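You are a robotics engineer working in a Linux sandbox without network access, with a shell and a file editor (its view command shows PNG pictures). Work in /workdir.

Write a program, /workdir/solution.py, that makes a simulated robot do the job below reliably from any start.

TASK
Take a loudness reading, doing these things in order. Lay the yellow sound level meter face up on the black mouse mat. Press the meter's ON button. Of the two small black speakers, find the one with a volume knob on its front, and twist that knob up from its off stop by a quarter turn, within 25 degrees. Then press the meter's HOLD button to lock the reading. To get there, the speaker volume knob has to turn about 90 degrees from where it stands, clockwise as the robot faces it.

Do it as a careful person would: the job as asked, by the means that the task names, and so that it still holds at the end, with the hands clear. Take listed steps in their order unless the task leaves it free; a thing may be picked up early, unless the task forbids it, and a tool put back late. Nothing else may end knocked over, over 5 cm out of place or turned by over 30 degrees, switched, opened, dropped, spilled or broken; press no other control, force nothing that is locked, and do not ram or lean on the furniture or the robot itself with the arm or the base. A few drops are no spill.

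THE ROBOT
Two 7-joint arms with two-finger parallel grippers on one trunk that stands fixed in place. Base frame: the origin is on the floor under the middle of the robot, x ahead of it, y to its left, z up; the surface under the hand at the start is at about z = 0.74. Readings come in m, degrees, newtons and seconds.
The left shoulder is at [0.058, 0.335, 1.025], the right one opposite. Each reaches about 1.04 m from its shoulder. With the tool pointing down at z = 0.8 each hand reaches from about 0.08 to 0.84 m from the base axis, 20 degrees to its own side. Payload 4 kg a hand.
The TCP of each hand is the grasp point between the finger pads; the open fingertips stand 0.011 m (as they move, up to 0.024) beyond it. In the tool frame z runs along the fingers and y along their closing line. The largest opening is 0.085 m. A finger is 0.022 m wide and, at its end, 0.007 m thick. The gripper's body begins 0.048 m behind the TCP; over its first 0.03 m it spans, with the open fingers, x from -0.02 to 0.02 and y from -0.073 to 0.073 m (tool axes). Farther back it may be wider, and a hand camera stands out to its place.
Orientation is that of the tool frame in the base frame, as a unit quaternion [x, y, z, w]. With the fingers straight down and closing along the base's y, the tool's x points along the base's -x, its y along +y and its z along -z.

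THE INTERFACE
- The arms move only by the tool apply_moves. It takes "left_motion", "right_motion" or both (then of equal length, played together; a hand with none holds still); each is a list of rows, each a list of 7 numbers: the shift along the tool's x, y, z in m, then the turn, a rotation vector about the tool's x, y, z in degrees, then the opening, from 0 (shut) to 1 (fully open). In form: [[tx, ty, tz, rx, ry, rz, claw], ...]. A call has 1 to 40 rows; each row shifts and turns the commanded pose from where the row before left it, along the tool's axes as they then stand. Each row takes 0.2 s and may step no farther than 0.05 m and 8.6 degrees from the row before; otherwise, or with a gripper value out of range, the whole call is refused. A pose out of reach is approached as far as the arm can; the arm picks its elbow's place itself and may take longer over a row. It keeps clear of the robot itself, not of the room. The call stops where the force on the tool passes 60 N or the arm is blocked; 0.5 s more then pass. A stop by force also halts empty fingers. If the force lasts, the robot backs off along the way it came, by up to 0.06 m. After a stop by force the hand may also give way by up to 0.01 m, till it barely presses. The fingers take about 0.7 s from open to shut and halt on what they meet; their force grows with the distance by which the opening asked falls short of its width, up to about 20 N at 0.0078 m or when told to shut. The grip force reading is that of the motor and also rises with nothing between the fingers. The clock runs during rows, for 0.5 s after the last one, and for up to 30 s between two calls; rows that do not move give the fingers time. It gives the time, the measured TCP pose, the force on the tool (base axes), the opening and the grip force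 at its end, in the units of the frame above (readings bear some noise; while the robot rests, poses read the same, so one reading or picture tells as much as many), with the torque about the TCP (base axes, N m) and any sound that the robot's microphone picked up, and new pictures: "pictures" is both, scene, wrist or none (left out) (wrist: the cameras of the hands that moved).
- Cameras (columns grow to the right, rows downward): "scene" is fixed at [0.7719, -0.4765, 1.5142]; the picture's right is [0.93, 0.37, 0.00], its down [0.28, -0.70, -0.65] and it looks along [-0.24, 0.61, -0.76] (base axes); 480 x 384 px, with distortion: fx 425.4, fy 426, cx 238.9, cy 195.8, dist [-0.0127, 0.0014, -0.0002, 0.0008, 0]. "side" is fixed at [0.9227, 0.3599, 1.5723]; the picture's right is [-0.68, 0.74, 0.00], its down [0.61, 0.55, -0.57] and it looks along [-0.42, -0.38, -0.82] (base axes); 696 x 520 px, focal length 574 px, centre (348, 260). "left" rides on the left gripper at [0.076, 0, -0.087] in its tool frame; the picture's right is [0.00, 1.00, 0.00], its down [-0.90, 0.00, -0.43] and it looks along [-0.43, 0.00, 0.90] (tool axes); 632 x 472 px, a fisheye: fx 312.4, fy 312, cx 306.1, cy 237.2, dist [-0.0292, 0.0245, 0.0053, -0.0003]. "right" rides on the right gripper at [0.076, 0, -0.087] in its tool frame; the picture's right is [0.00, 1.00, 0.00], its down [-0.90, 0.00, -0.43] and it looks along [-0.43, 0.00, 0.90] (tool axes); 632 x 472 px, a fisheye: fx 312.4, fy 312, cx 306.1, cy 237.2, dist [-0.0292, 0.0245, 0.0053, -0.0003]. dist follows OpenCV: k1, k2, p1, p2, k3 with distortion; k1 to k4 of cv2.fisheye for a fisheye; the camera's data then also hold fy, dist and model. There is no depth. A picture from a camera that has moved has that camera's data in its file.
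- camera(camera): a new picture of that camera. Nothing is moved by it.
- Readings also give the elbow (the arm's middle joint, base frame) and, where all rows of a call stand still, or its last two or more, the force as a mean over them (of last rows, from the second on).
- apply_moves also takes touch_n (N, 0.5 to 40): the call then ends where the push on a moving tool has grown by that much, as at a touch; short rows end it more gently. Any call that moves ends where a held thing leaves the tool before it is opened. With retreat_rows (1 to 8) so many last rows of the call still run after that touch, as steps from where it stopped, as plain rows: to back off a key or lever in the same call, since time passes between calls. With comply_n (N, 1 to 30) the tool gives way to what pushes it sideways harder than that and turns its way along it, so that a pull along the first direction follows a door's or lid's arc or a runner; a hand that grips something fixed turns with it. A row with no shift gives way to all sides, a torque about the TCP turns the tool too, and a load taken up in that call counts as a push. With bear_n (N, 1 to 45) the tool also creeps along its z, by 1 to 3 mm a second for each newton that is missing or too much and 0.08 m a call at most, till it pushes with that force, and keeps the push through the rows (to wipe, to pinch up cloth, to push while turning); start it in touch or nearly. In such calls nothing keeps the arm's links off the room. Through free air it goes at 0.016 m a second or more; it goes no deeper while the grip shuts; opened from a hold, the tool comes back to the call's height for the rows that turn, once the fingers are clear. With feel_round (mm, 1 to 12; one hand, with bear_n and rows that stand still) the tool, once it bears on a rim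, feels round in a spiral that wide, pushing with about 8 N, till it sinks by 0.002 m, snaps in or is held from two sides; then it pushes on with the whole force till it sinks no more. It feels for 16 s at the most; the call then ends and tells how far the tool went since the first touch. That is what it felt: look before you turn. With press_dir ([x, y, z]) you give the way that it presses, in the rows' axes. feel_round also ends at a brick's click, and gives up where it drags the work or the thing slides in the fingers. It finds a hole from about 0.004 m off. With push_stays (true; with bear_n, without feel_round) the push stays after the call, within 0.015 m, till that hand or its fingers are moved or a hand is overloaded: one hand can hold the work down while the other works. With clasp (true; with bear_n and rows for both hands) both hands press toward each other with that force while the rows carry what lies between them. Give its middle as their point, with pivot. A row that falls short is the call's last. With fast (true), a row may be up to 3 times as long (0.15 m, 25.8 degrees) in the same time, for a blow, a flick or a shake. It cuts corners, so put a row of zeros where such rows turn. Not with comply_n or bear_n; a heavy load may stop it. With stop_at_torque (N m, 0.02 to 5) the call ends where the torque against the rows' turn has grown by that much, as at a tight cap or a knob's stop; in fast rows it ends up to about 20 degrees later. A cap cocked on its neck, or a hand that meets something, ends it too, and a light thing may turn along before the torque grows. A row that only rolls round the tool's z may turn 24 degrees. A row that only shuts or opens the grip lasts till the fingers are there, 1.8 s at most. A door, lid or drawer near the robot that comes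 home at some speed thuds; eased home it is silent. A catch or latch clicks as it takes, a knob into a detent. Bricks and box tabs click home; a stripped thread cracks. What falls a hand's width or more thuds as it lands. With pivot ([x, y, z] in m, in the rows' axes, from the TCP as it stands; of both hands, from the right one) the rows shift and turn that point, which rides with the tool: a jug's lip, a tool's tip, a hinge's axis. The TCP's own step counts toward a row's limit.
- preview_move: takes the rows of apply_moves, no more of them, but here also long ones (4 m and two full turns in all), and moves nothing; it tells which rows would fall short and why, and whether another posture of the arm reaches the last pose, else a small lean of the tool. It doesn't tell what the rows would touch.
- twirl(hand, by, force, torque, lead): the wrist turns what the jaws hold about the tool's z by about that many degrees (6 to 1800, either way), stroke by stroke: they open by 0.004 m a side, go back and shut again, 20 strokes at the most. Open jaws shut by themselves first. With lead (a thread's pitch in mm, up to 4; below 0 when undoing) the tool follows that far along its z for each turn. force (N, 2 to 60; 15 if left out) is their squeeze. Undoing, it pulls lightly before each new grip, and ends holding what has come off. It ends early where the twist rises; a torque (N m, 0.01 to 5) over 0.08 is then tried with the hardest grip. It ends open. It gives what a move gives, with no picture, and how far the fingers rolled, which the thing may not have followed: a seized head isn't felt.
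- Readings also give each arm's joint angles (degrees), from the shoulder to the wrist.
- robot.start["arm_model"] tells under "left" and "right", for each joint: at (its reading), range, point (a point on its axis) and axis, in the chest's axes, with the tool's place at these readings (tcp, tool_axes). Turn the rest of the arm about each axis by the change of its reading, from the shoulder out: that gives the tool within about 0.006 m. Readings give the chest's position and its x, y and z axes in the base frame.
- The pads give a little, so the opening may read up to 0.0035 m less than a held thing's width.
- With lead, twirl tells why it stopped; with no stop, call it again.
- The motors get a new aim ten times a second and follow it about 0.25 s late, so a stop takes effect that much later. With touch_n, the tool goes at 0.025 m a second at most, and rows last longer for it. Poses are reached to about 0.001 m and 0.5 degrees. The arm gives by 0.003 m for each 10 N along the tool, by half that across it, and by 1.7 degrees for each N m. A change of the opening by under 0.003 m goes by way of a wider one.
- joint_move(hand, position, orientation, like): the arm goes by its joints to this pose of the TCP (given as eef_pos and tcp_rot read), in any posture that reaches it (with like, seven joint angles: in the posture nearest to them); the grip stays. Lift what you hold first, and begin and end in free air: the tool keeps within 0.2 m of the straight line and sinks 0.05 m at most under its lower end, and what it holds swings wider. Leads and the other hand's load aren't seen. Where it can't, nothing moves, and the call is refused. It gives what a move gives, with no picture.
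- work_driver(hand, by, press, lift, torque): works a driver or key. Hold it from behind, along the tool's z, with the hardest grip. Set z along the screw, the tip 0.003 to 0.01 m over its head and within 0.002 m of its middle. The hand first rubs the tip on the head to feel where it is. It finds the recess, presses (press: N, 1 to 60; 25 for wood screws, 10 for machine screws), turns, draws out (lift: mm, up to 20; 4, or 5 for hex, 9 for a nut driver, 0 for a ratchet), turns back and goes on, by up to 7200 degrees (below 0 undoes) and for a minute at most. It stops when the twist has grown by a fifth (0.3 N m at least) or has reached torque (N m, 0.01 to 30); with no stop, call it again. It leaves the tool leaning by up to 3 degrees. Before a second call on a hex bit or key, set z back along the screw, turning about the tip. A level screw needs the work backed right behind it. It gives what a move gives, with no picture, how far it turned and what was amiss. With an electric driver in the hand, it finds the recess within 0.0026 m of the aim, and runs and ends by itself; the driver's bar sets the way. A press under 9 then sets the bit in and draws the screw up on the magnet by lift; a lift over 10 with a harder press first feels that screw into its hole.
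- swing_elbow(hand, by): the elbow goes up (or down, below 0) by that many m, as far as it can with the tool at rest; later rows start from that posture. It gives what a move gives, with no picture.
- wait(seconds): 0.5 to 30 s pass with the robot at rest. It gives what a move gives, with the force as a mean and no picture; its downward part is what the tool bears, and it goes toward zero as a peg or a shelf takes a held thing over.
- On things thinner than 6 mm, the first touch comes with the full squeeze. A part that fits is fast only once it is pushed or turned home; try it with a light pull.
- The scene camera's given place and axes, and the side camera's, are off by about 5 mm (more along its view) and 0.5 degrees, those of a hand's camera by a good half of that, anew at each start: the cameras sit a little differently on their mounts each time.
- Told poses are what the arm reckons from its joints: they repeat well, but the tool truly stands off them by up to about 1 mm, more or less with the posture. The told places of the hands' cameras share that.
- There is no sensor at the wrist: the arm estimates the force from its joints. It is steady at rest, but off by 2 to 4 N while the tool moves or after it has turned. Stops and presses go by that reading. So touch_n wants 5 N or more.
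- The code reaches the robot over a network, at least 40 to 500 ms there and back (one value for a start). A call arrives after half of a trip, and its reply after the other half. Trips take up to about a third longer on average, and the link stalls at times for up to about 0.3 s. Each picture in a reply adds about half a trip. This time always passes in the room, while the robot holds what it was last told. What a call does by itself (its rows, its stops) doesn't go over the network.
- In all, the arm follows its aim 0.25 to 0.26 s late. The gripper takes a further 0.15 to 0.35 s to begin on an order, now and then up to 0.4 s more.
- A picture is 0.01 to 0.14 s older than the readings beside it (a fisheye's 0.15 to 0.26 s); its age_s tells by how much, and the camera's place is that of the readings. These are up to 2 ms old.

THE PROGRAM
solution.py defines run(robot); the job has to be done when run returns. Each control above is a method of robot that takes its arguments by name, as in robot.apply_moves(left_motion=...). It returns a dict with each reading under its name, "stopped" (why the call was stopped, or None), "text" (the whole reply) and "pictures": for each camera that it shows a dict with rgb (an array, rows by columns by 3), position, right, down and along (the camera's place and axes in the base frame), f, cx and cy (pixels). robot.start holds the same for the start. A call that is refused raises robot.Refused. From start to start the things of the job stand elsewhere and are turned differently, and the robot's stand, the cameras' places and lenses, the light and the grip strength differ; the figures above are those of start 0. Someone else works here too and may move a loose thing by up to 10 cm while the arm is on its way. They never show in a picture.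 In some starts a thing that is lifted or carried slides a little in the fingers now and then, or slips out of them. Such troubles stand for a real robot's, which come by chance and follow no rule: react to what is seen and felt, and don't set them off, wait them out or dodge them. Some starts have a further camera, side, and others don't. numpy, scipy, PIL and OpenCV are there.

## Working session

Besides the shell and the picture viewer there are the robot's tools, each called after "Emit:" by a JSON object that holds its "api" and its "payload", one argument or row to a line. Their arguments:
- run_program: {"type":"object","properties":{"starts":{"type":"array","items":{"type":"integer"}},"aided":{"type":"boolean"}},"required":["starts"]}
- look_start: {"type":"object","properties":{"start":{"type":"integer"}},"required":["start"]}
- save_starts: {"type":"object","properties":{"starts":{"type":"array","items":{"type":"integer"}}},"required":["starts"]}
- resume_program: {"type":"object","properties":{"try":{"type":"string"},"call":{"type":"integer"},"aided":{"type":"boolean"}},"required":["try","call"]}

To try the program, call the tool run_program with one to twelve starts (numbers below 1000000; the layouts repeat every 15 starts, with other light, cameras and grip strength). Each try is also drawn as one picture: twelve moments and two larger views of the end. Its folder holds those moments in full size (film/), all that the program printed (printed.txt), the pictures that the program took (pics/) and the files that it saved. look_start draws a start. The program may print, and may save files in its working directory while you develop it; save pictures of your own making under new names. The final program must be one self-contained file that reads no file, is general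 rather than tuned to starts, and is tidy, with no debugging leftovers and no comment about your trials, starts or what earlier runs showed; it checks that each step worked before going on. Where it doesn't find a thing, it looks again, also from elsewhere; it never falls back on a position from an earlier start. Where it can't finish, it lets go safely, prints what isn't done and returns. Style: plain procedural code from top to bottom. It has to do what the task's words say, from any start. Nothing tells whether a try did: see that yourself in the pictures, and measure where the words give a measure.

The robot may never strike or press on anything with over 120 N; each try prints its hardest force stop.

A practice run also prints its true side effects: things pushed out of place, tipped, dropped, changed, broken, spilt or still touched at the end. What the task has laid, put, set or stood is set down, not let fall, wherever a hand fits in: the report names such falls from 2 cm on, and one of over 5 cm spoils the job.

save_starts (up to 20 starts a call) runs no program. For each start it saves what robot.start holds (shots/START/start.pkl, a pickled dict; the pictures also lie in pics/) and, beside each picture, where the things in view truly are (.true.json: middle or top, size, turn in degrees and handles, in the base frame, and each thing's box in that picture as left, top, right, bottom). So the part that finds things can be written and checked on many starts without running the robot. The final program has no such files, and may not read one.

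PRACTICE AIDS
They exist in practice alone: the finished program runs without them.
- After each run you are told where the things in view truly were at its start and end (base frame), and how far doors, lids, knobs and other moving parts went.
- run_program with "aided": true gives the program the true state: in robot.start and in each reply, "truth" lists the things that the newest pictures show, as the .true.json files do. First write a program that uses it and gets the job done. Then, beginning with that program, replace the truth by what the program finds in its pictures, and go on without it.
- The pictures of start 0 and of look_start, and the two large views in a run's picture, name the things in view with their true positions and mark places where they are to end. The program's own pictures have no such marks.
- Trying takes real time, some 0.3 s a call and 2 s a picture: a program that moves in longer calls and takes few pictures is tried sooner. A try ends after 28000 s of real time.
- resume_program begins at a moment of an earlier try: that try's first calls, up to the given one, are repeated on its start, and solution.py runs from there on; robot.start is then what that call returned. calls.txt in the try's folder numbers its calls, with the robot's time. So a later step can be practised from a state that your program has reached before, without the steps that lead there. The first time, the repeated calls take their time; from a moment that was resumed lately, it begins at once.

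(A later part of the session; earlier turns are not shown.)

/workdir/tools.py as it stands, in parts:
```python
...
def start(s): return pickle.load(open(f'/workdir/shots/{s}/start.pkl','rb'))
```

View /workdir/v/scene.jpg

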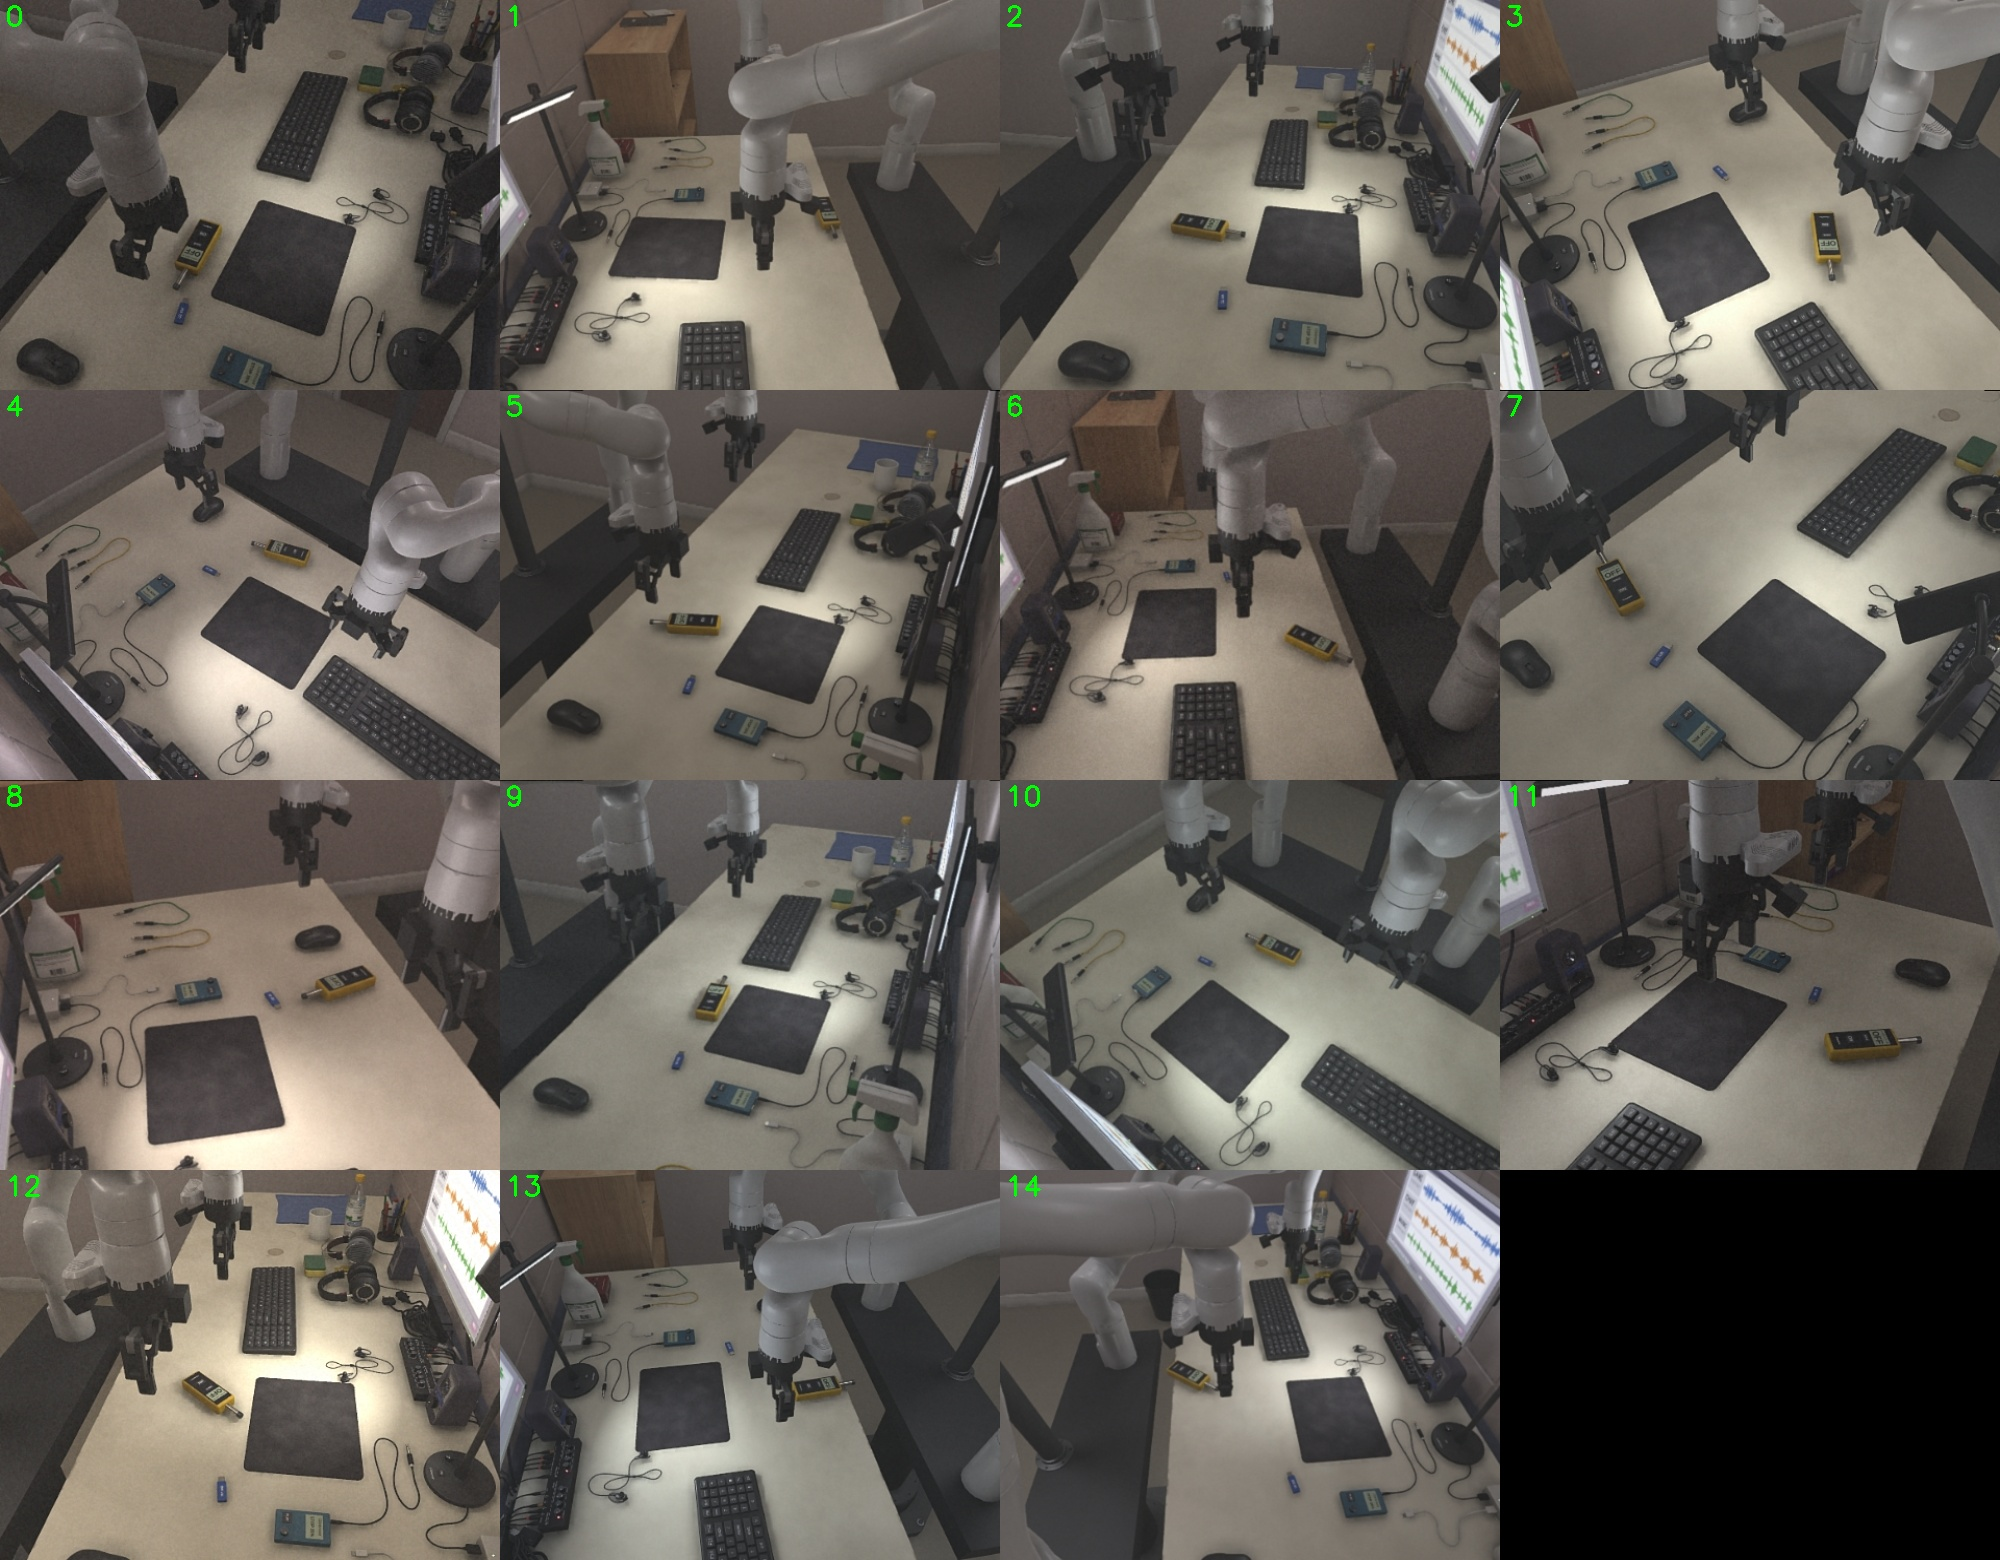

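View /workdir/v/side.jpg

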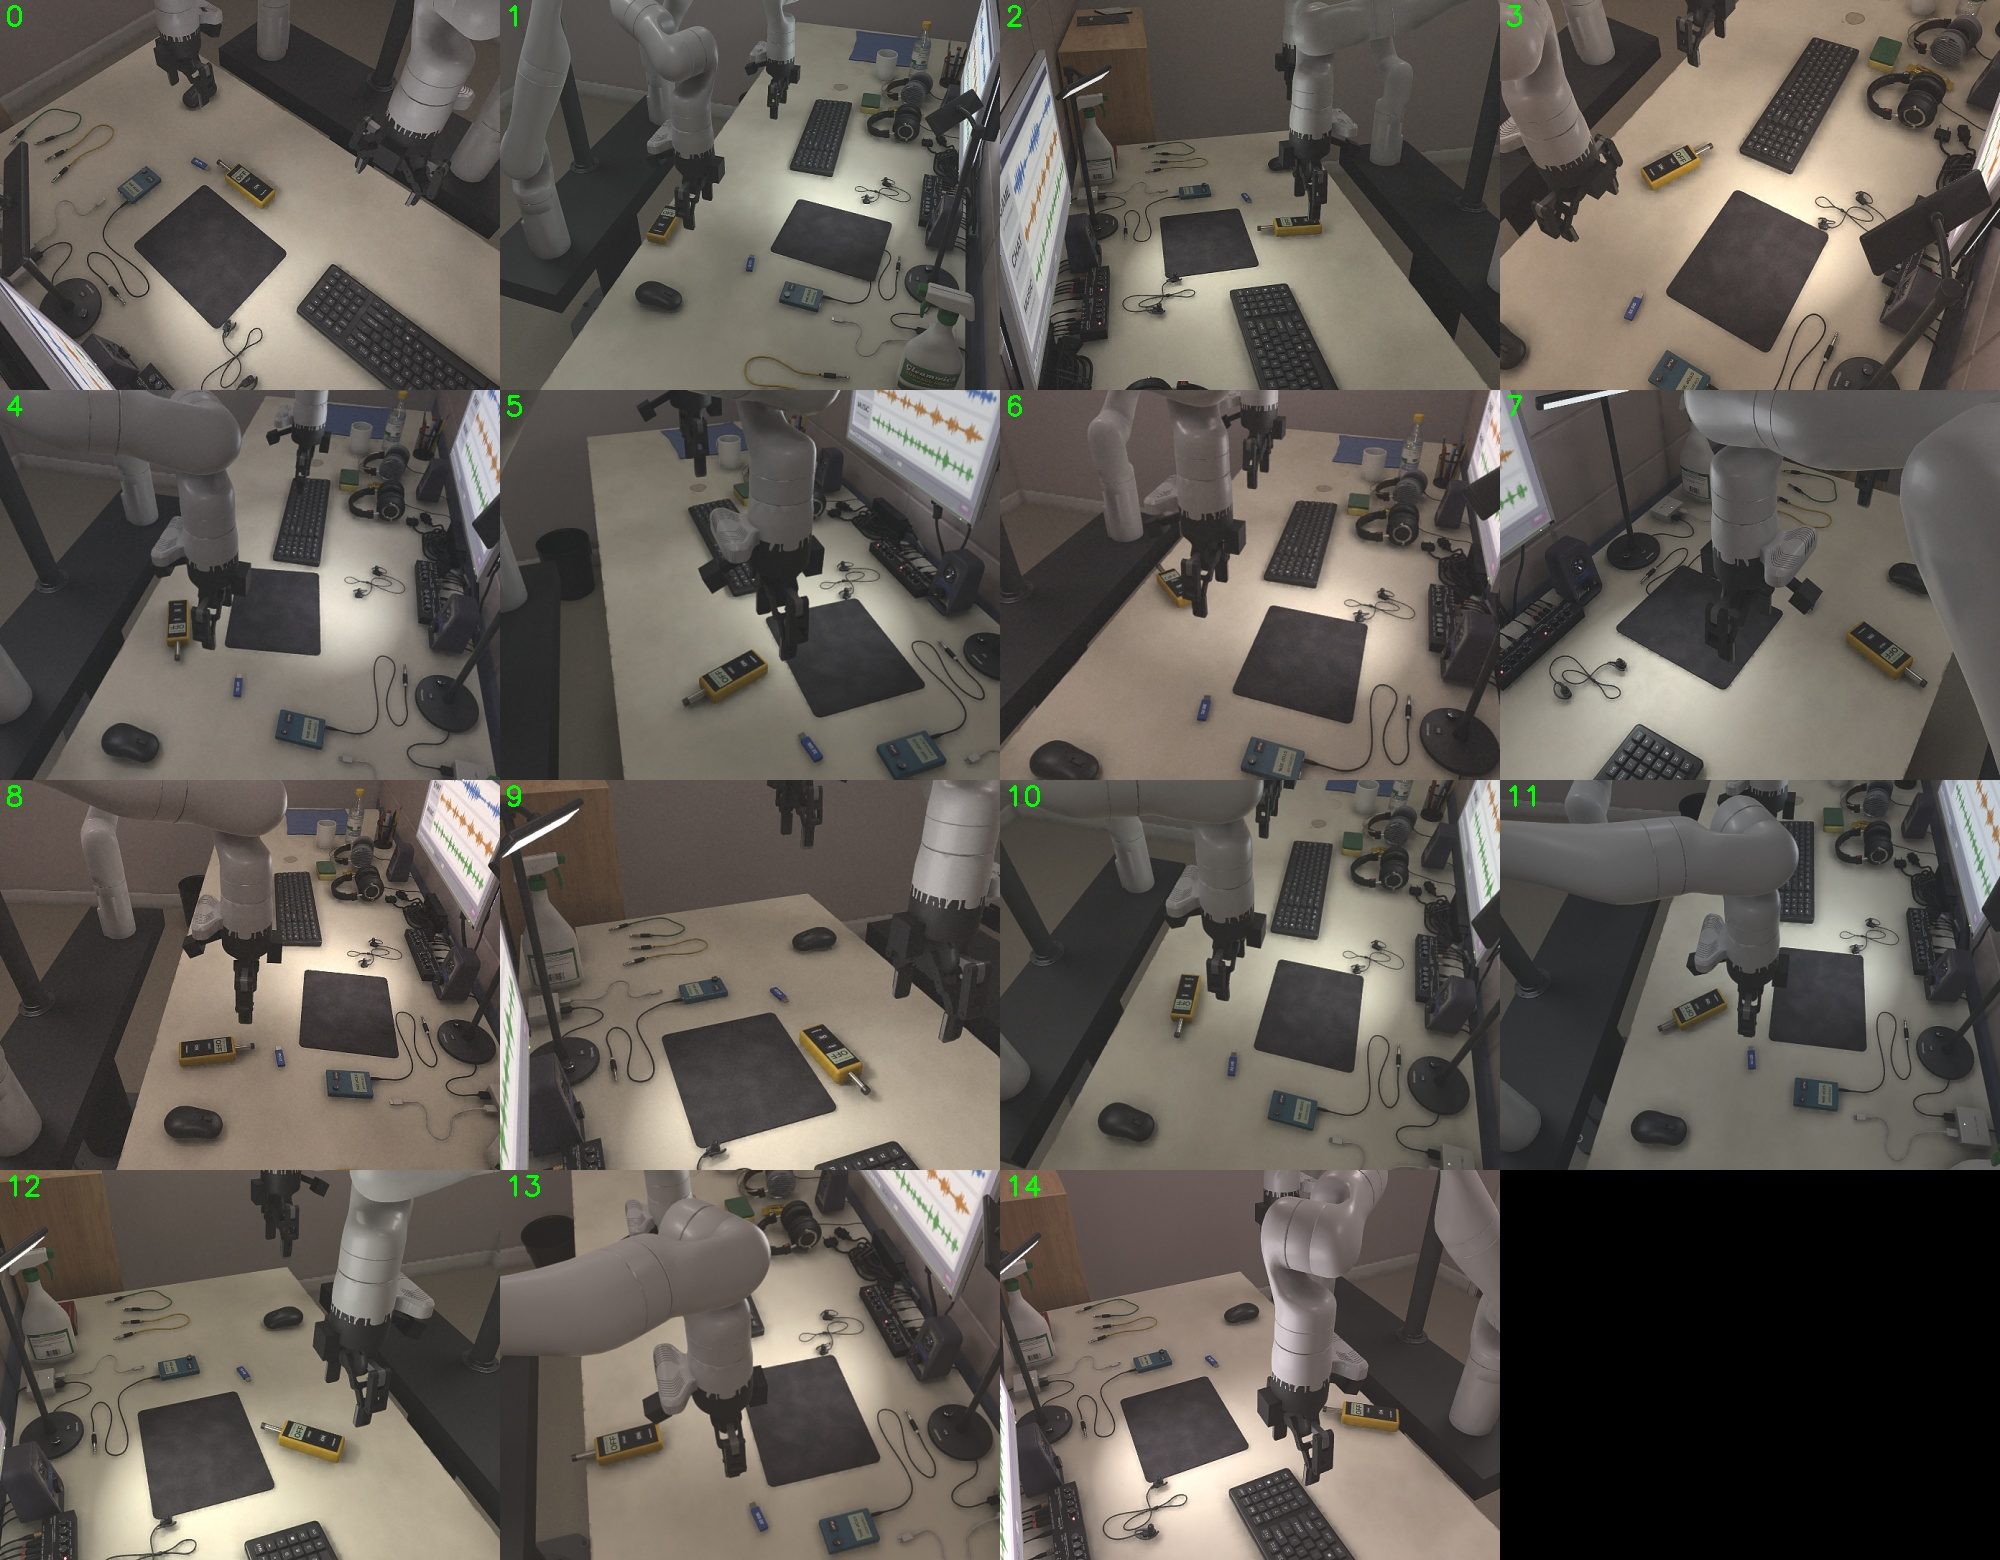

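View /workdir/v/right.jpg

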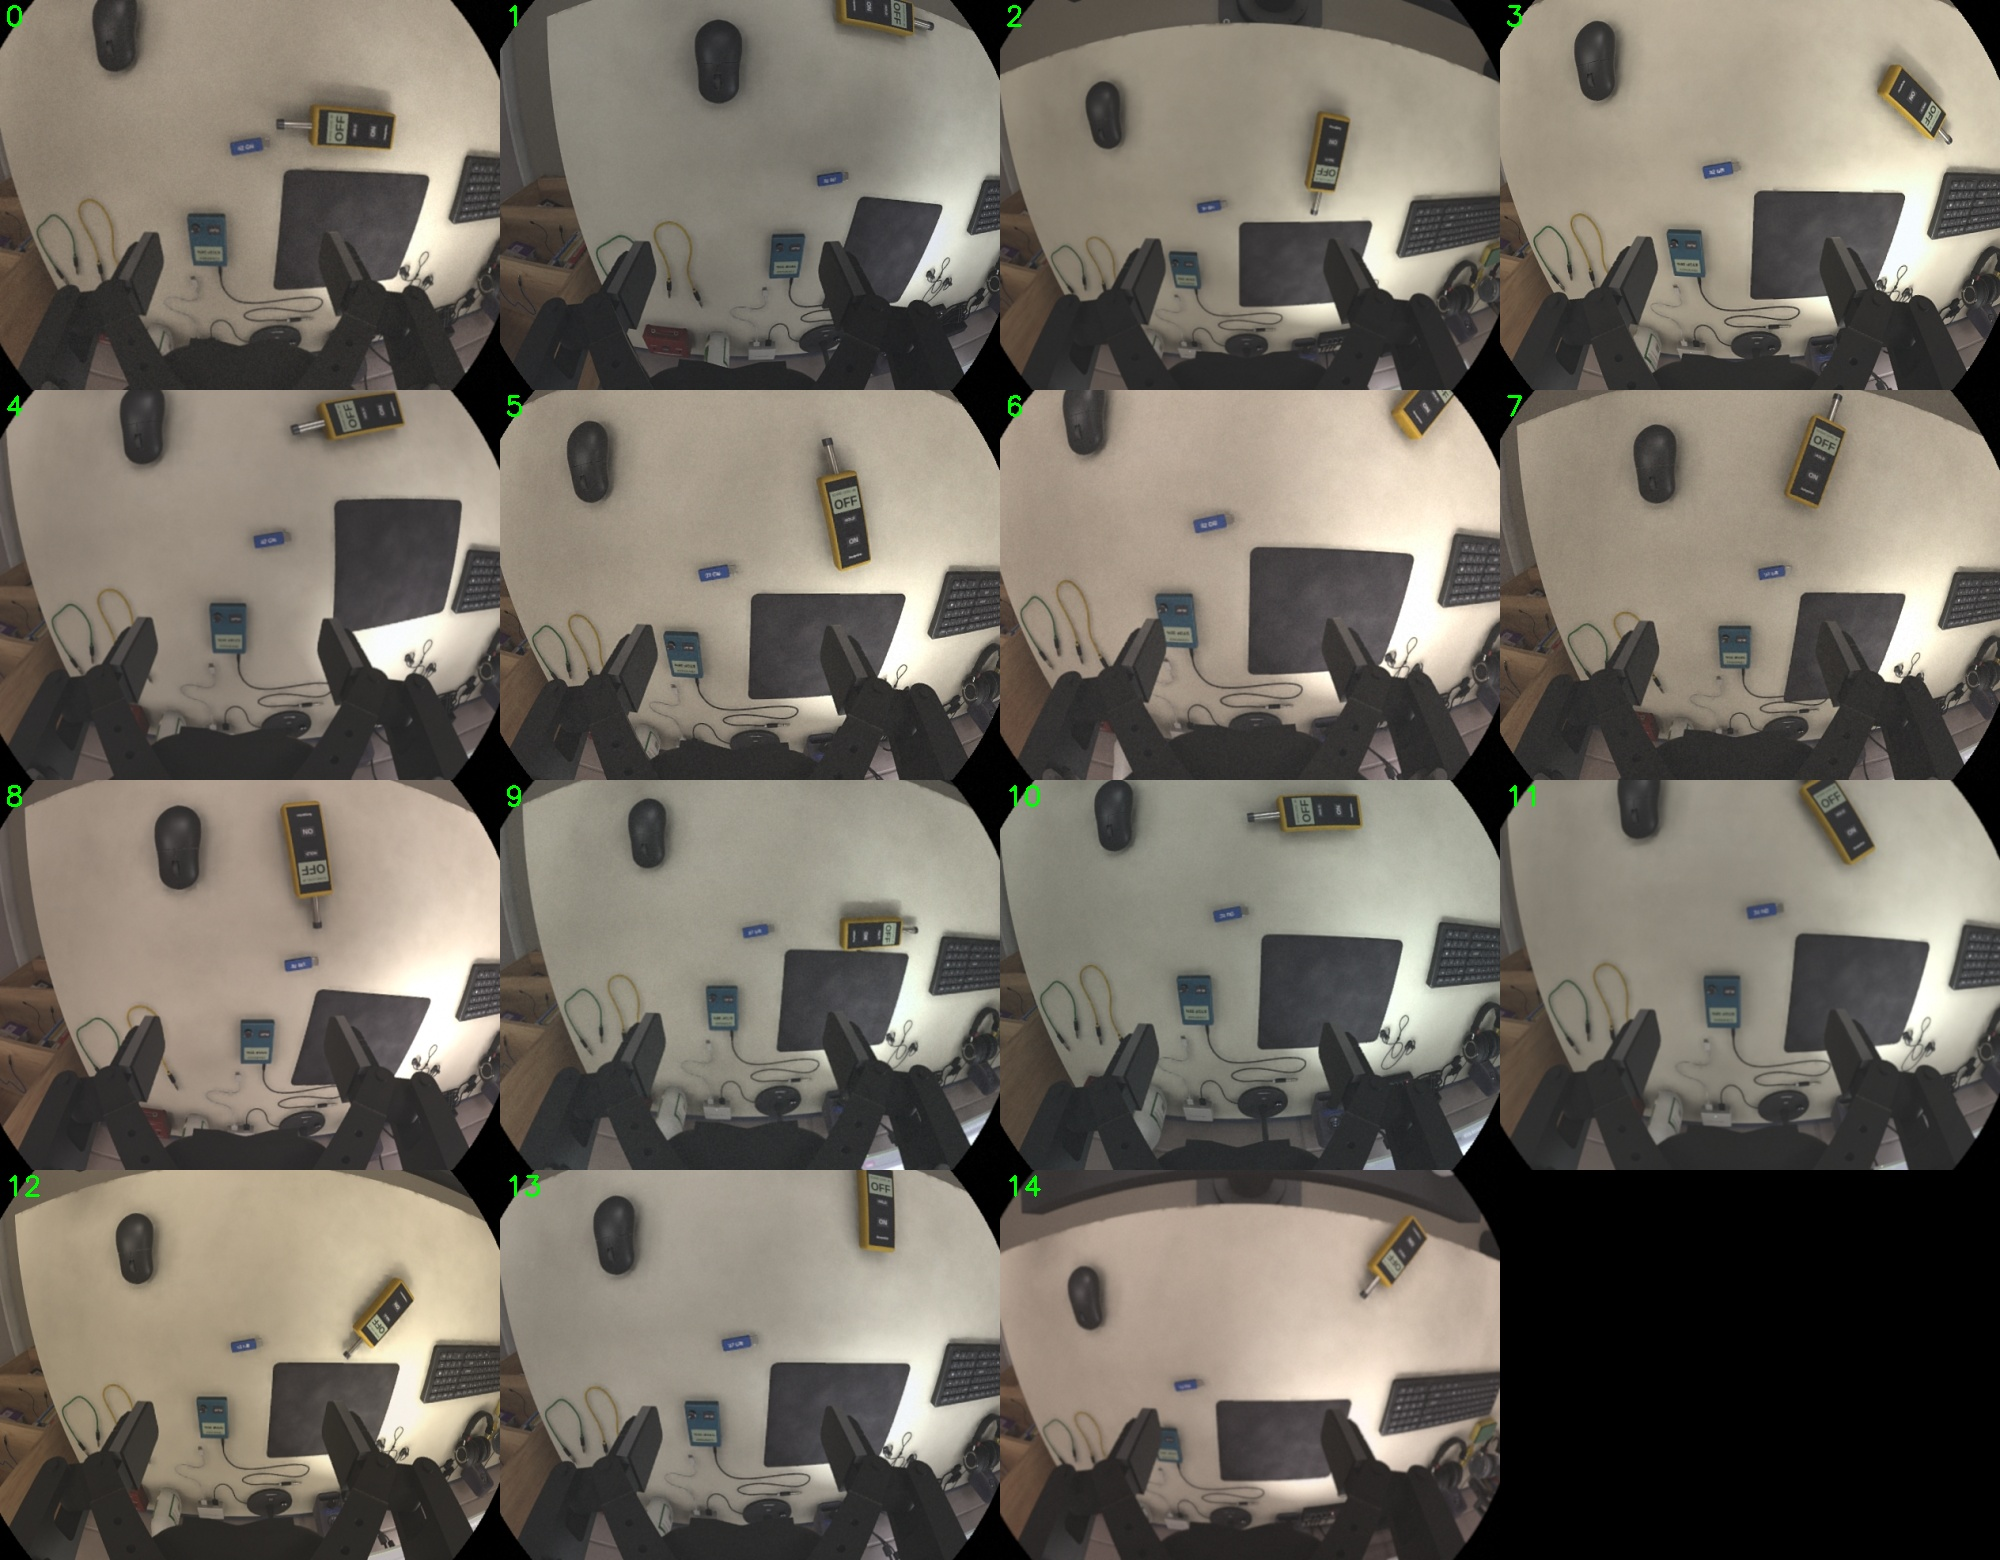

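```bash
cd /workdir; cat > kin.py <<'E'
import numpy as np
from scipy.spatial.transform import Rotation as Rot
from scipy.optimize import least_squares
def fk(model, q, chest=np.array([0,0,1.025])):
    R=np.eye(3); t=np.zeros(3); pts=[]
    for p,a,q0,qi in zip(model['point'],model['axis'],model['at'],q):
        p=np.array(p); a=np.array(a)/np.linalg.norm(a)
        pts.append(R@p+t+chest)
        r=Rot.from_rotvec(a*np.radians(qi-q0)).as_matrix()
        t=R@(p-r@p)+t; R=R@r
    return R@np.array(model['tcp'])+t+chest, R@np.array(model['tool_axes']).T, np.array(pts)
def ik(model,p,R,q0,w=1e-4):
    lo,hi=np.array(model['range']).T
    def f(q):
        pp,RR,_=fk(model,q)
        return np.r_[(pp-p)*10,Rot.from_matrix(RR@R.T).as_rotvec()*2,w*(q-q0)]
    r=least_squares(f,np.clip(q0,lo+1,hi-1),bounds=(lo,hi))
    pp,RR,pts=fk(model,r.x)
    return r.x,np.linalg.norm(pp-p),pts
def fwd(pitch,yaw=0,roll=0):
    # camera on top, z forward
    R0=np.array([[0,0,1],[0,-1,0],[1,0,0.]]).T
    return Rot.from_euler('ZY',[yaw,pitch],degrees=True).as_matrix()@R0@Rot.from_euler('z',roll,degrees=True).as_matrix()
def down(yaw=0):
    return Rot.from_euler('z',yaw,degrees=True).as_matrix()@np.diag([-1,1,-1.])
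E
python3 -c "
from kin import *; from tools import *
np.set_printoptions(precision=3,suppress=True,linewidth=150)
S=start(0)
for h in ['left','right']:
  m=S['arm_model'][h]
  print(fk(m,[0]*7)[2], fk(m,[0]*7)[0])
  for k in [(0.973,0.002,0.782),(0.973,0.052,0.782),(0.923,0.102,0.782)]:
    for pitch in [8.6,15,20,25,30,40]:
      q0=np.array([-25 if h=='left' else 25,70,0,50,0,-20,0.]); 
      if h=='left': q0[0]=25
      q,e,pts=ik(m,np.array(k),fwd(pitch),q0)
      print(h,k,pitch,q.round(0),round(e,4),pts[3],pts[5])
"

```

```text
[[0.06  0.33  0.897]
 [0.06  0.335 1.025]
 [0.06  0.342 1.235]
 [0.06  0.335 1.446]
 [0.06  0.329 1.654]
 [0.06  0.329 1.76 ]
 [0.06  0.329 1.928]] [0.06  0.329 2.07 ]
left (0.973, 0.002, 0.782) 8.6 [ 26.  96. -14.  25. -45. -37.  50.] 0.0 [0.44  0.154 0.984] [0.667 0.002 0.828]
left (0.973, 0.002, 0.782) 15 [ 25.  93. -18.  27. -54. -34.  62.] 0.0 [0.445 0.161 1.008] [0.674 0.002 0.862]
left (0.973, 0.002, 0.782) 20 [ 23.  92. -25.  25. -61. -32.  75.] 0.0 [0.449 0.171 1.015] [0.682 0.002 0.888]
left (0.973, 0.002, 0.782) 25 [ 22.  92. -38.  22. -66. -33.  93.] 0.0 [0.453 0.18  1.012] [0.692 0.002 0.913]
left (0.973, 0.002, 0.782) 30 [ 31.  91.  35.  16.  11.  26. -56.] 0.0 [0.424 0.119 1.016] [0.705 0.002 0.937]
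left (0.973, 0.002, 0.782) 40 [ 28.  93. 109.   2. -81.  42. -39.] 0.0084 [0.439 0.148 0.995] [0.722 0.014 0.974]
left (0.973, 0.052, 0.782) 8.6 [ 24.  90.  -2.  38. -42. -38.  34.] 0.0 [0.447 0.165 1.022] [0.667 0.052 0.828]
left (0.973, 0.052, 0.782) 15 [ 24.  87.  -2.  39. -51. -31.  42.] 0.0 [0.447 0.166 1.047] [0.674 0.052 0.862]
left (0.973, 0.052, 0.782) 20 [ 22.  85.  -7.  38. -60. -28.  55.] 0.0 [0.451 0.178 1.06 ] [0.682 0.052 0.888]
left (0.973, 0.052, 0.782) 25 [ 19.  85. -20.  36. -67. -28.  76.] 0.0 [0.459 0.202 1.061] [0.692 0.052 0.913]
left (0.973, 0.052, 0.782) 30 [ 33.  86.  43.  33.  -6.  13. -44.] 0.0 [0.416 0.107 1.049] [0.705 0.052 0.937]
left (0.973, 0.052, 0.782) 40 [ 24.  89.  18.  11.   8.  36. -36.] 0.0 [0.447 0.166 1.033] [0.736 0.052 0.981]
left (0.923, 0.102, 0.782) 8.6 [ 25.  82.   6.  62. -32. -47.  13.] 0.0 [0.44  0.159 1.082] [0.617 0.102 0.828]
left (0.923, 0.102, 0.782) 15 [ 26.  79.  10.  63. -36. -37.  13.] 0.0 [0.432 0.152 1.106] [0.624 0.102 0.862]
left (0.923, 0.102, 0.782) 20 [ 28.  77.  15.  63. -39. -28.  12.] 0.0 [0.423 0.139 1.12 ] [0.632 0.102 0.888]
left (0.923, 0.102, 0.782) 25 [ 33.  77.  28.  62. -38. -15.   1.] 0.0 [0.406 0.109 1.119] [0.642 0.102 0.913]
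left (0.923, 0.102, 0.782) 30 [ 35.  76.  35.  60. -26.  -5. -15.] 0.0 [0.399 0.1   1.12 ] [0.655 0.102 0.937]
left (0.923, 0.102, 0.782) 40 [ 30.  74.  27.  51.  -9.  12. -25.] 0.0 [0.415 0.135 1.138] [0.686 0.102 0.981]
[[ 0.06  -0.33   0.897]
 [ 0.06  -0.335  1.025]
 [ 0.06  -0.342  1.235]
 [ 0.06  -0.335  1.446]
 [ 0.06  -0.329  1.654]
 [ 0.06  -0.329  1.76 ]
 [ 0.06  -0.329  1.928]] [ 0.06  -0.329  2.07 ]
right (0.973, 0.002, 0.782) 8.6 [ 26.  96. -15.  24. -45. -37.  52.] 0.0 [ 0.439 -0.153  0.98 ] [0.667 0.002 0.828]
right (0.973, 0.002, 0.782) 15 [ 25.  93. -19.  25. -54. -34.  63.] 0.0 [ 0.444 -0.159  1.003] [0.674 0.002 0.862]
right (0.973, 0.002, 0.782) 20 [ 23.  92. -27.  24. -61. -33.  77.] 0.0 [ 0.448 -0.169  1.011] [0.682 0.002 0.888]
right (0.973, 0.002, 0.782) 25 [ 22.  93. -39.  20. -66. -34.  94.] 0.0 [ 0.451 -0.176  1.007] [0.692 0.002 0.913]
right (0.973, 0.002, 0.782) 30 [ 31.  92.  34.  14.  13.  27. -56.] 0.0 [ 0.426 -0.122  1.01 ] [0.705 0.002 0.937]
right (0.973, 0.002, 0.782) 40 [ 28.  93. 112.   2. -83.  41. -39.] 0.0093 [ 0.438 -0.147  0.994] [ 0.721 -0.011  0.973]
right (0.973, 0.052, 0.782) 8.6 [  33.  104.   65.    2. -147.  -30.   75.] 0.0052 [ 0.406 -0.116  0.917] [0.663 0.043 0.831]
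right (0.973, 0.052, 0.782) 15 [  32.  102.   27.    2. -124.  -29.   89.] 0.0039 [ 0.412 -0.117  0.938] [0.671 0.045 0.863]
right (0.973, 0.052, 0.782) 20 [  32.  100.   45.    2. -156.  -30.  102.] 0.0048 [ 0.415 -0.116  0.951] [0.678 0.044 0.887]
right (0.973, 0.052, 0.782) 25 [  32.   98.   52.    2. -175.  -31.  114.] 0.0073 [ 0.419 -0.118  0.964] [0.685 0.04  0.91 ]
right (0.973, 0.052, 0.782) 30 [ 32.  97. 117.   2. -71.  35. -56.] 0.011 [ 0.421 -0.121  0.969] [0.692 0.034 0.931]
right (0.973, 0.052, 0.782) 40 [ 31.  94. 126.   2. -94.  39. -43.] 0.0214 [ 0.428 -0.129  0.988] [0.704 0.02  0.964]
right (0.923, 0.102, 0.782) 8.6 [ 35. 102. -32.  10. -46. -42.  68.] 0.0 [ 0.399 -0.096  0.938] [0.617 0.102 0.828]
right (0.923, 0.102, 0.782) 15 [ 34.  98. -34.  14. -53. -41.  76.] 0.0 [ 0.409 -0.102  0.966] [0.624 0.102 0.862]
right (0.923, 0.102, 0.782) 20 [ 34.  97. -41.  13. -58. -40.  87.] 0.0 [ 0.412 -0.105  0.975] [0.632 0.102 0.888]
right (0.923, 0.102, 0.782) 25 [ 35.  98. -54.   6. -61. -40. 102.] 0.0 [ 0.407 -0.098  0.971] [0.642 0.102 0.913]
right (0.923, 0.102, 0.782) 30 [  37.   98. -123.    2.   -4.  -42.  115.] 0.0027 [ 0.404 -0.094  0.969] [0.652 0.097 0.935]
right (0.923, 0.102, 0.782) 40 [ 36.  94. 118.   2. -83.  45. -49.] 0.0121 [ 0.408 -0.095  0.993] [0.668 0.08  0.972]
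```

```bash
cd /workdir; python3 -c "
import cv2, numpy as np
a=cv2.imread('shots/11/pics/000_scene.png')[60:330,0:400]
b=cv2.imread('shots/7/pics/000_side.png')[0:400,0:560]
g=lambda i:(255*(i/255.)**0.6).astype('uint8')
a=cv2.resize(g(a),(900,600),interpolation=cv2.INTER_CUBIC); b=cv2.resize(g(b),(840,600),interpolation=cv2.INTER_CUBIC)
cv2.imwrite('v/a.jpg',np.hstack([a,b]))
"
```

```text
(no output)
```

View /workdir/v/a.jpg

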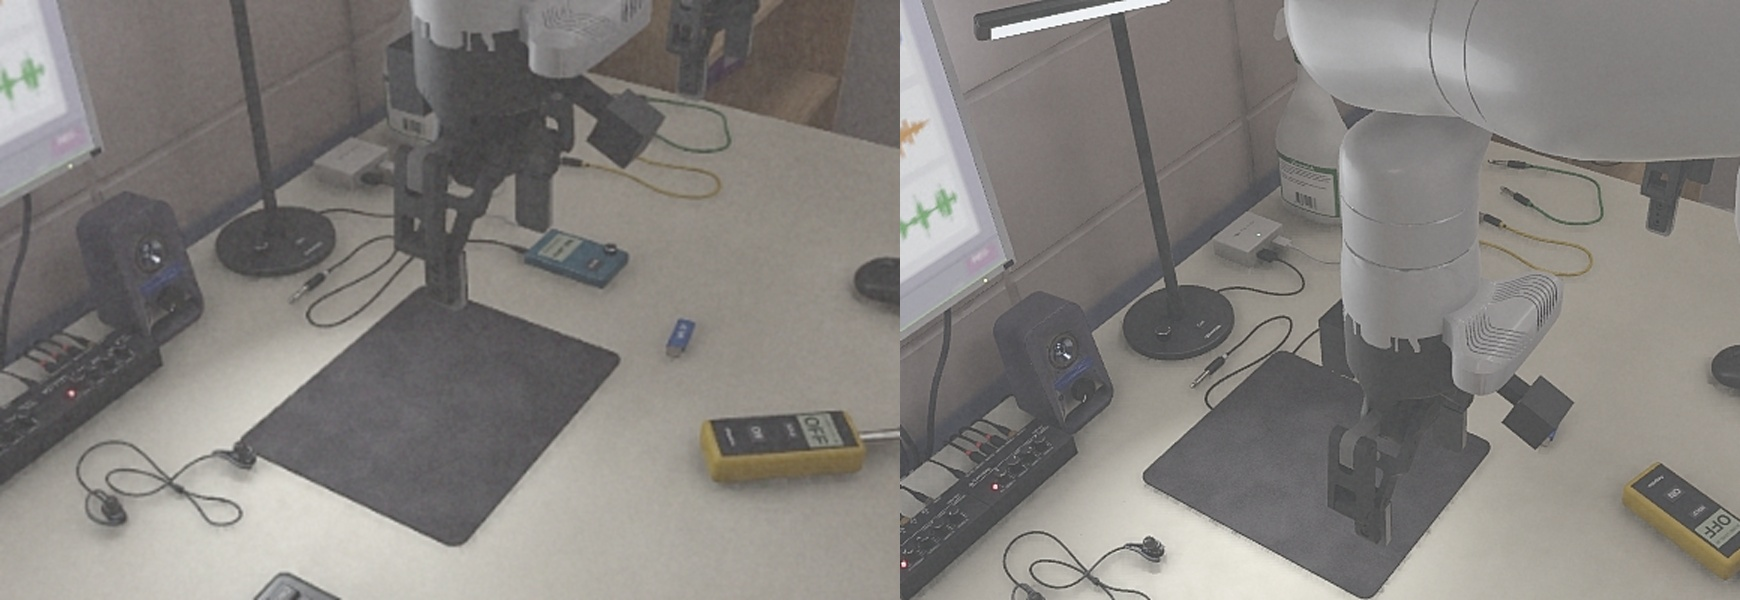

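```bash
cd /workdir; cat > solution.py <<'E'
import numpy as np
from scipy.spatial.transform import Rotation as Rot
def fwd(pitch,yaw=0,roll=0):
    R0=np.array([[0,0,1],[0,-1,0],[1,0,0.]]).T
    return Rot.from_euler('ZY',[yaw,pitch],degrees=True).as_matrix()@R0@Rot.from_euler('z',roll,degrees=True).as_matrix()
def down(yaw=0):
    return Rot.from_euler('z',yaw,degrees=True).as_matrix()@np.diag([-1,1,-1.])
def go(robot,st,hand,p,R,claw,**kw):
    p0=np.array(st[hand+'_eef_pos']); R0=Rot.from_quat(st[hand+'_tcp_rot']).as_matrix()
    rv=Rot.from_matrix(R0.T@R).as_rotvec(); d=np.array(p)-p0
    n=int(max(1,np.ceil(np.linalg.norm(d)/0.03),np.ceil(np.degrees(np.linalg.norm(rv))/8)))
    rows=[]
    for i in range(n):
        Ri=R0@Rot.from_rotvec(rv*i/n).as_matrix()
        rows.append([*(Ri.T@d/n),*np.degrees(rv/n),claw])
    rows+= [[0,0,0,0,0,0,claw]]*2
    r=robot.apply_moves(**{hand+'_motion':rows},**kw)
    print('GO',np.round(p,3),r['text'])
    return r
def run(robot):
    st=robot.start
    T={t['name']:t for t in st['truth']} if isinstance(st['truth'],list) else st['truth']
    print(type(st['truth']))
    k=np.array(T['speaker volume knob']['centre'])
    m=T['sound level meter']
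    st=go(robot,st,'right',[0.4,-0.4,1.05],down(0),1)
    c=np.array(m['centre'])
    st=go(robot,st,'left',[c[0],c[1],0.95],down(0),1,pictures='wrist')
    st=go(robot,st,'left',[c[0],c[1],0.87],down(0),1,pictures='wrist')
    st=go(robot,st,'left',[c[0],c[1],0.82],down(0),1,pictures='wrist')
    st=go(robot,st,'left',[c[0],c[1],0.82],down(0),0,pictures='wrist')
    st=go(robot,st,'left',[0.55,0.1,0.98],down(0),1)
    st=go(robot,st,'left',[0.55,0.1,0.98],down(-90),1)
    st=go(robot,st,'left',[0.55,0.1,0.98],down(-179),1,pictures='wrist')
    st=go(robot,st,'left',[0.65,0.1,0.95],fwd(40),1,pictures='both')
    for d,pitch,dz in [(0.2,15,0.04),(0.1,15,0.02),(0.05,15,0.0)]:
        R=fwd(pitch)
        st=go(robot,st,'left',k-R[:,2]*d+[0,0,dz],R,1,pictures='both')
    st=go(robot,st,'left',k-R[:,2]*d+[0,0,dz],R,0.45,pictures='both')
E
```

```text
(no output)
```

Emit:
{"api": "run_program", "payload": {
  "starts": [4],
  "aided": true
}}

```text
start 4: the program ran to its end; ended at 25 s after 13 calls; force stops 0; side effects: none; picture: runs/002_start4/film.png
truly, at the start (base frame, m): sound level meter middle [0.339, -0.076, 0.754], turned -160.0 degrees; mouse mat middle [0.549, 0.061, 0.741], turned -82.0 degrees; meter power button middle [0.323, -0.034, 0.769], slid to -0.0 (shut 0.0, open 0.001); speaker volume knob middle [0.923, 0.052, 0.782], turned to 0.0 degrees (shut 0.0, open 270.0); meter hold button middle [0.333, -0.061, 0.769], slid to -0.0 (shut 0.0, open 0.001); blue usb stick middle [0.515, -0.175, 0.744], turned 10.0 degrees; player volume knob middle [0.63, -0.256, 0.759], turned to 200.0 degrees (shut 0.0, open 270.0); play button middle [0.634, -0.228, 0.755], slid to -0.0 (shut 0.0, open 0.001); keyboard middle [0.565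, 0.45, 0.753], turned -88.0 degrees; music player middle [0.66, -0.24, 0.747], turned -90.0 degrees; earbud cord middle [0.74, 0.204, 0.743]; computer mouse middle [0.35, -0.35, 0.759], turned -90.0 degrees; right earbud middle [0.755, 0.154, 0.752], turned -90.0 degrees; left earbud middle [0.802, 0.252, 0.753], turned -90.0 degrees; player lead mini plug middle [0.714, -0.224, 0.747], turned -90.0 degrees; earbud cord middle [0.799, 0.202, 0.744]
truly, at the end (base frame, m): sound level meter middle [0.339, -0.076, 0.754], turned -160.0 degrees; mouse mat middle [0.549, 0.061, 0.741], turned -82.0 degrees; meter power button middle [0.323, -0.034, 0.769], slid to -0.0 (shut 0.0, open 0.001); speaker volume knob middle [0.923, 0.052, 0.782], turned to 0.0 degrees (shut 0.0, open 270.0); meter hold button middle [0.333, -0.061, 0.769], slid to -0.0 (shut 0.0, open 0.001); computer mouse middle [0.35, -0.35, 0.759], turned -90.0 degrees; right earbud middle [0.755, 0.154, 0.752], turned -90.0 degrees; earbud cord middle [0.74, 0.204, 0.743]; earbud cord middle [0.799, 0.202, 0.744]; blue usb stick middle [0.515, -0.175, 0.744], turned 10.0 degrees; left earbud middle [0.802, 0.252, 0.753], turned -90.0 degrees; earbud cord middle [0.835, 0.209, 0.742]; player volume knob middle [0.63, -0.256, 0.759], turned to 200.0 degrees (shut 0.0, open 270.0); yellow patch lead middle [0.657, -0.443, 0.743]; play button middle [0.634, -0.228, 0.755], slid to -0.0 (shut 0.0, open 0.001); monitor power button middle [0.959, 0.065, 0.931], slid to -0.0 (shut 0.0, open 0.001)
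truly, parts that move: meter power button slides from 0 (shut) to 1 (open) mm: -0 at the start, -0 to -0 on the way, -0 at the end; speaker volume knob turns from 0 (shut) to 270 (open) degrees: 0 at the start, 0 to 0 on the way, 0 at the end; meter hold button slides from 0 (shut) to 1 (open) mm: -0 at the start, -0 to -0 on the way, -0 at the end; player volume knob turns from 0 (shut) to 270 (open) degrees: 200 at the start, 200 to 200 on the way, 200 at the end; play button slides from 0 (shut) to 1 (open) mm: -0 at the start, -0 to -0 on the way, -0 at the end; first amplifier level knob turns from 0 (shut) to 270 (open) degrees: 25 at the start, 25 to 25 on the way, 25 at the end; monitor power button slides from 0 (shut) to 1 (open) mm: -0 at the start, -0 to -0 on the way, -0 at the end
 (row 1: joint 6, 7 at its end (1 is at the shoulder); short by 0.02 m and 8.0 degrees)
right_eef_pos: [0.4002, -0.3994, 1.0499]
right_tcp_rot: [0.001, 1.0, 0.001, 0.001]
right_force: [1.1, -1.5, -1.3]
right_wrist_torque: [0.24, 0.21, 0.06]
right_gripper_width: 0.0852
right_gripper_force: 0.2
right_joint angles: [-66.1, 15.7, -68.2, 98.0, 14.9, 76.4, 175.0]
right_elbow: [0.0948, -0.433, 1.431]
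left joints allow a turn about the tool's z of: [0.0, -360.0]
chest position: [-0.0001, -0.0001, 1.0248]
chest axes: [[1.0, 0.0, 0.0], [0.0, 1.0, 0.0], [0.0, 0.0, 1.0]]
GO [0.875 0.052 0.795] clock: 23.0
left_eef_pos: [0.5475, 0.0984, 0.9766]
left_tcp_rot: [0.563, 0.827, 0.014, 0.009]
left_force: [-0.6, -3.3, 2.9]
left_wrist_torque: [0.23, 0.1, -0.13]
left_gripper_width: 0.0848
left_gripper_force: 0.0
left_joint angles: [-2.6, 75.0, -113.6, 71.8, 84.1, 116.8, 175.2]
left_elbow: [0.464, 0.3621, 1.139]
left hand out of reach, approached as far as the arm can: row 1 (row 1: joint 6, 7 at its end (1 is at the shoulder); short by 0.023 m and 8.0 degrees)
right_eef_pos: [0.4002, -0.3994, 1.0499]
right_tcp_rot: [0.001, 1.0, 0.001, 0.001]
right_force: [1.6, -0.4, -1.2]
right_wrist_torque: [0.07, 0.29, 0.02]
right_gripper_width: 0.0852
right_gripper_force: 0.0
right_joint angles: [-66.1, 15.7, -68.2, 98.0, 14.9, 76.4, 175.0]
right_elbow: [0.0948, -0.433, 1.431]
left joints allow a turn about the tool's z of: [0.0, -360.0]
chest position: [-0.0001, -0.0001, 1.0248]
chest axes: [[1.0, 0.0, 0.0], [0.0, 1.0, 0.0], [0.0, 0.0, 1.0]]
GO [0.875 0.052 0.795] clock: 24.6
left_eef_pos: [0.5476, 0.0983, 0.9758]
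left_tcp_rot: [0.566, 0.824, 0.014, 0.009]
left_force: [1.0, -2.8, 2.7]
left_wrist_torque: [0.12, 0.27, -0.25]
left_gripper_width: 0.0384
left_gripper_force: 0.1
left_joint angles: [-2.6, 75.1, -113.5, 71.9, 84.1, 116.7, 175.6]
left_elbow: [0.4639, 0.3631, 1.139]
left hand out of reach, approached as far as the arm can: row 1 (row 1: joint 6, 7 at its end (1 is at the shoulder); short by 0.023 m and 7.0 degrees)
right_eef_pos: [0.4002, -0.3994, 1.0499]
right_tcp_rot: [0.001, 1.0, 0.001, 0.001]
right_force: [1.6, -0.9, -0.8]
right_wrist_torque: [0.14, 0.3, 0.05]
right_gripper_width: 0.0852
right_gripper_force: 0.0
right_joint angles: [-66.1, 15.7, -68.2, 98.0, 14.9, 76.4, 175.0]
right_elbow: [0.0948, -0.433, 1.431]
left joints allow a turn about the tool's z of: [0.0, -360.0]
chest position: [-0.0001, -0.0001, 1.0248]
chest axes: [[1.0, 0.0, 0.0], [0.0, 1.0, 0.0], [0.0, 0.0, 1.0]]
```

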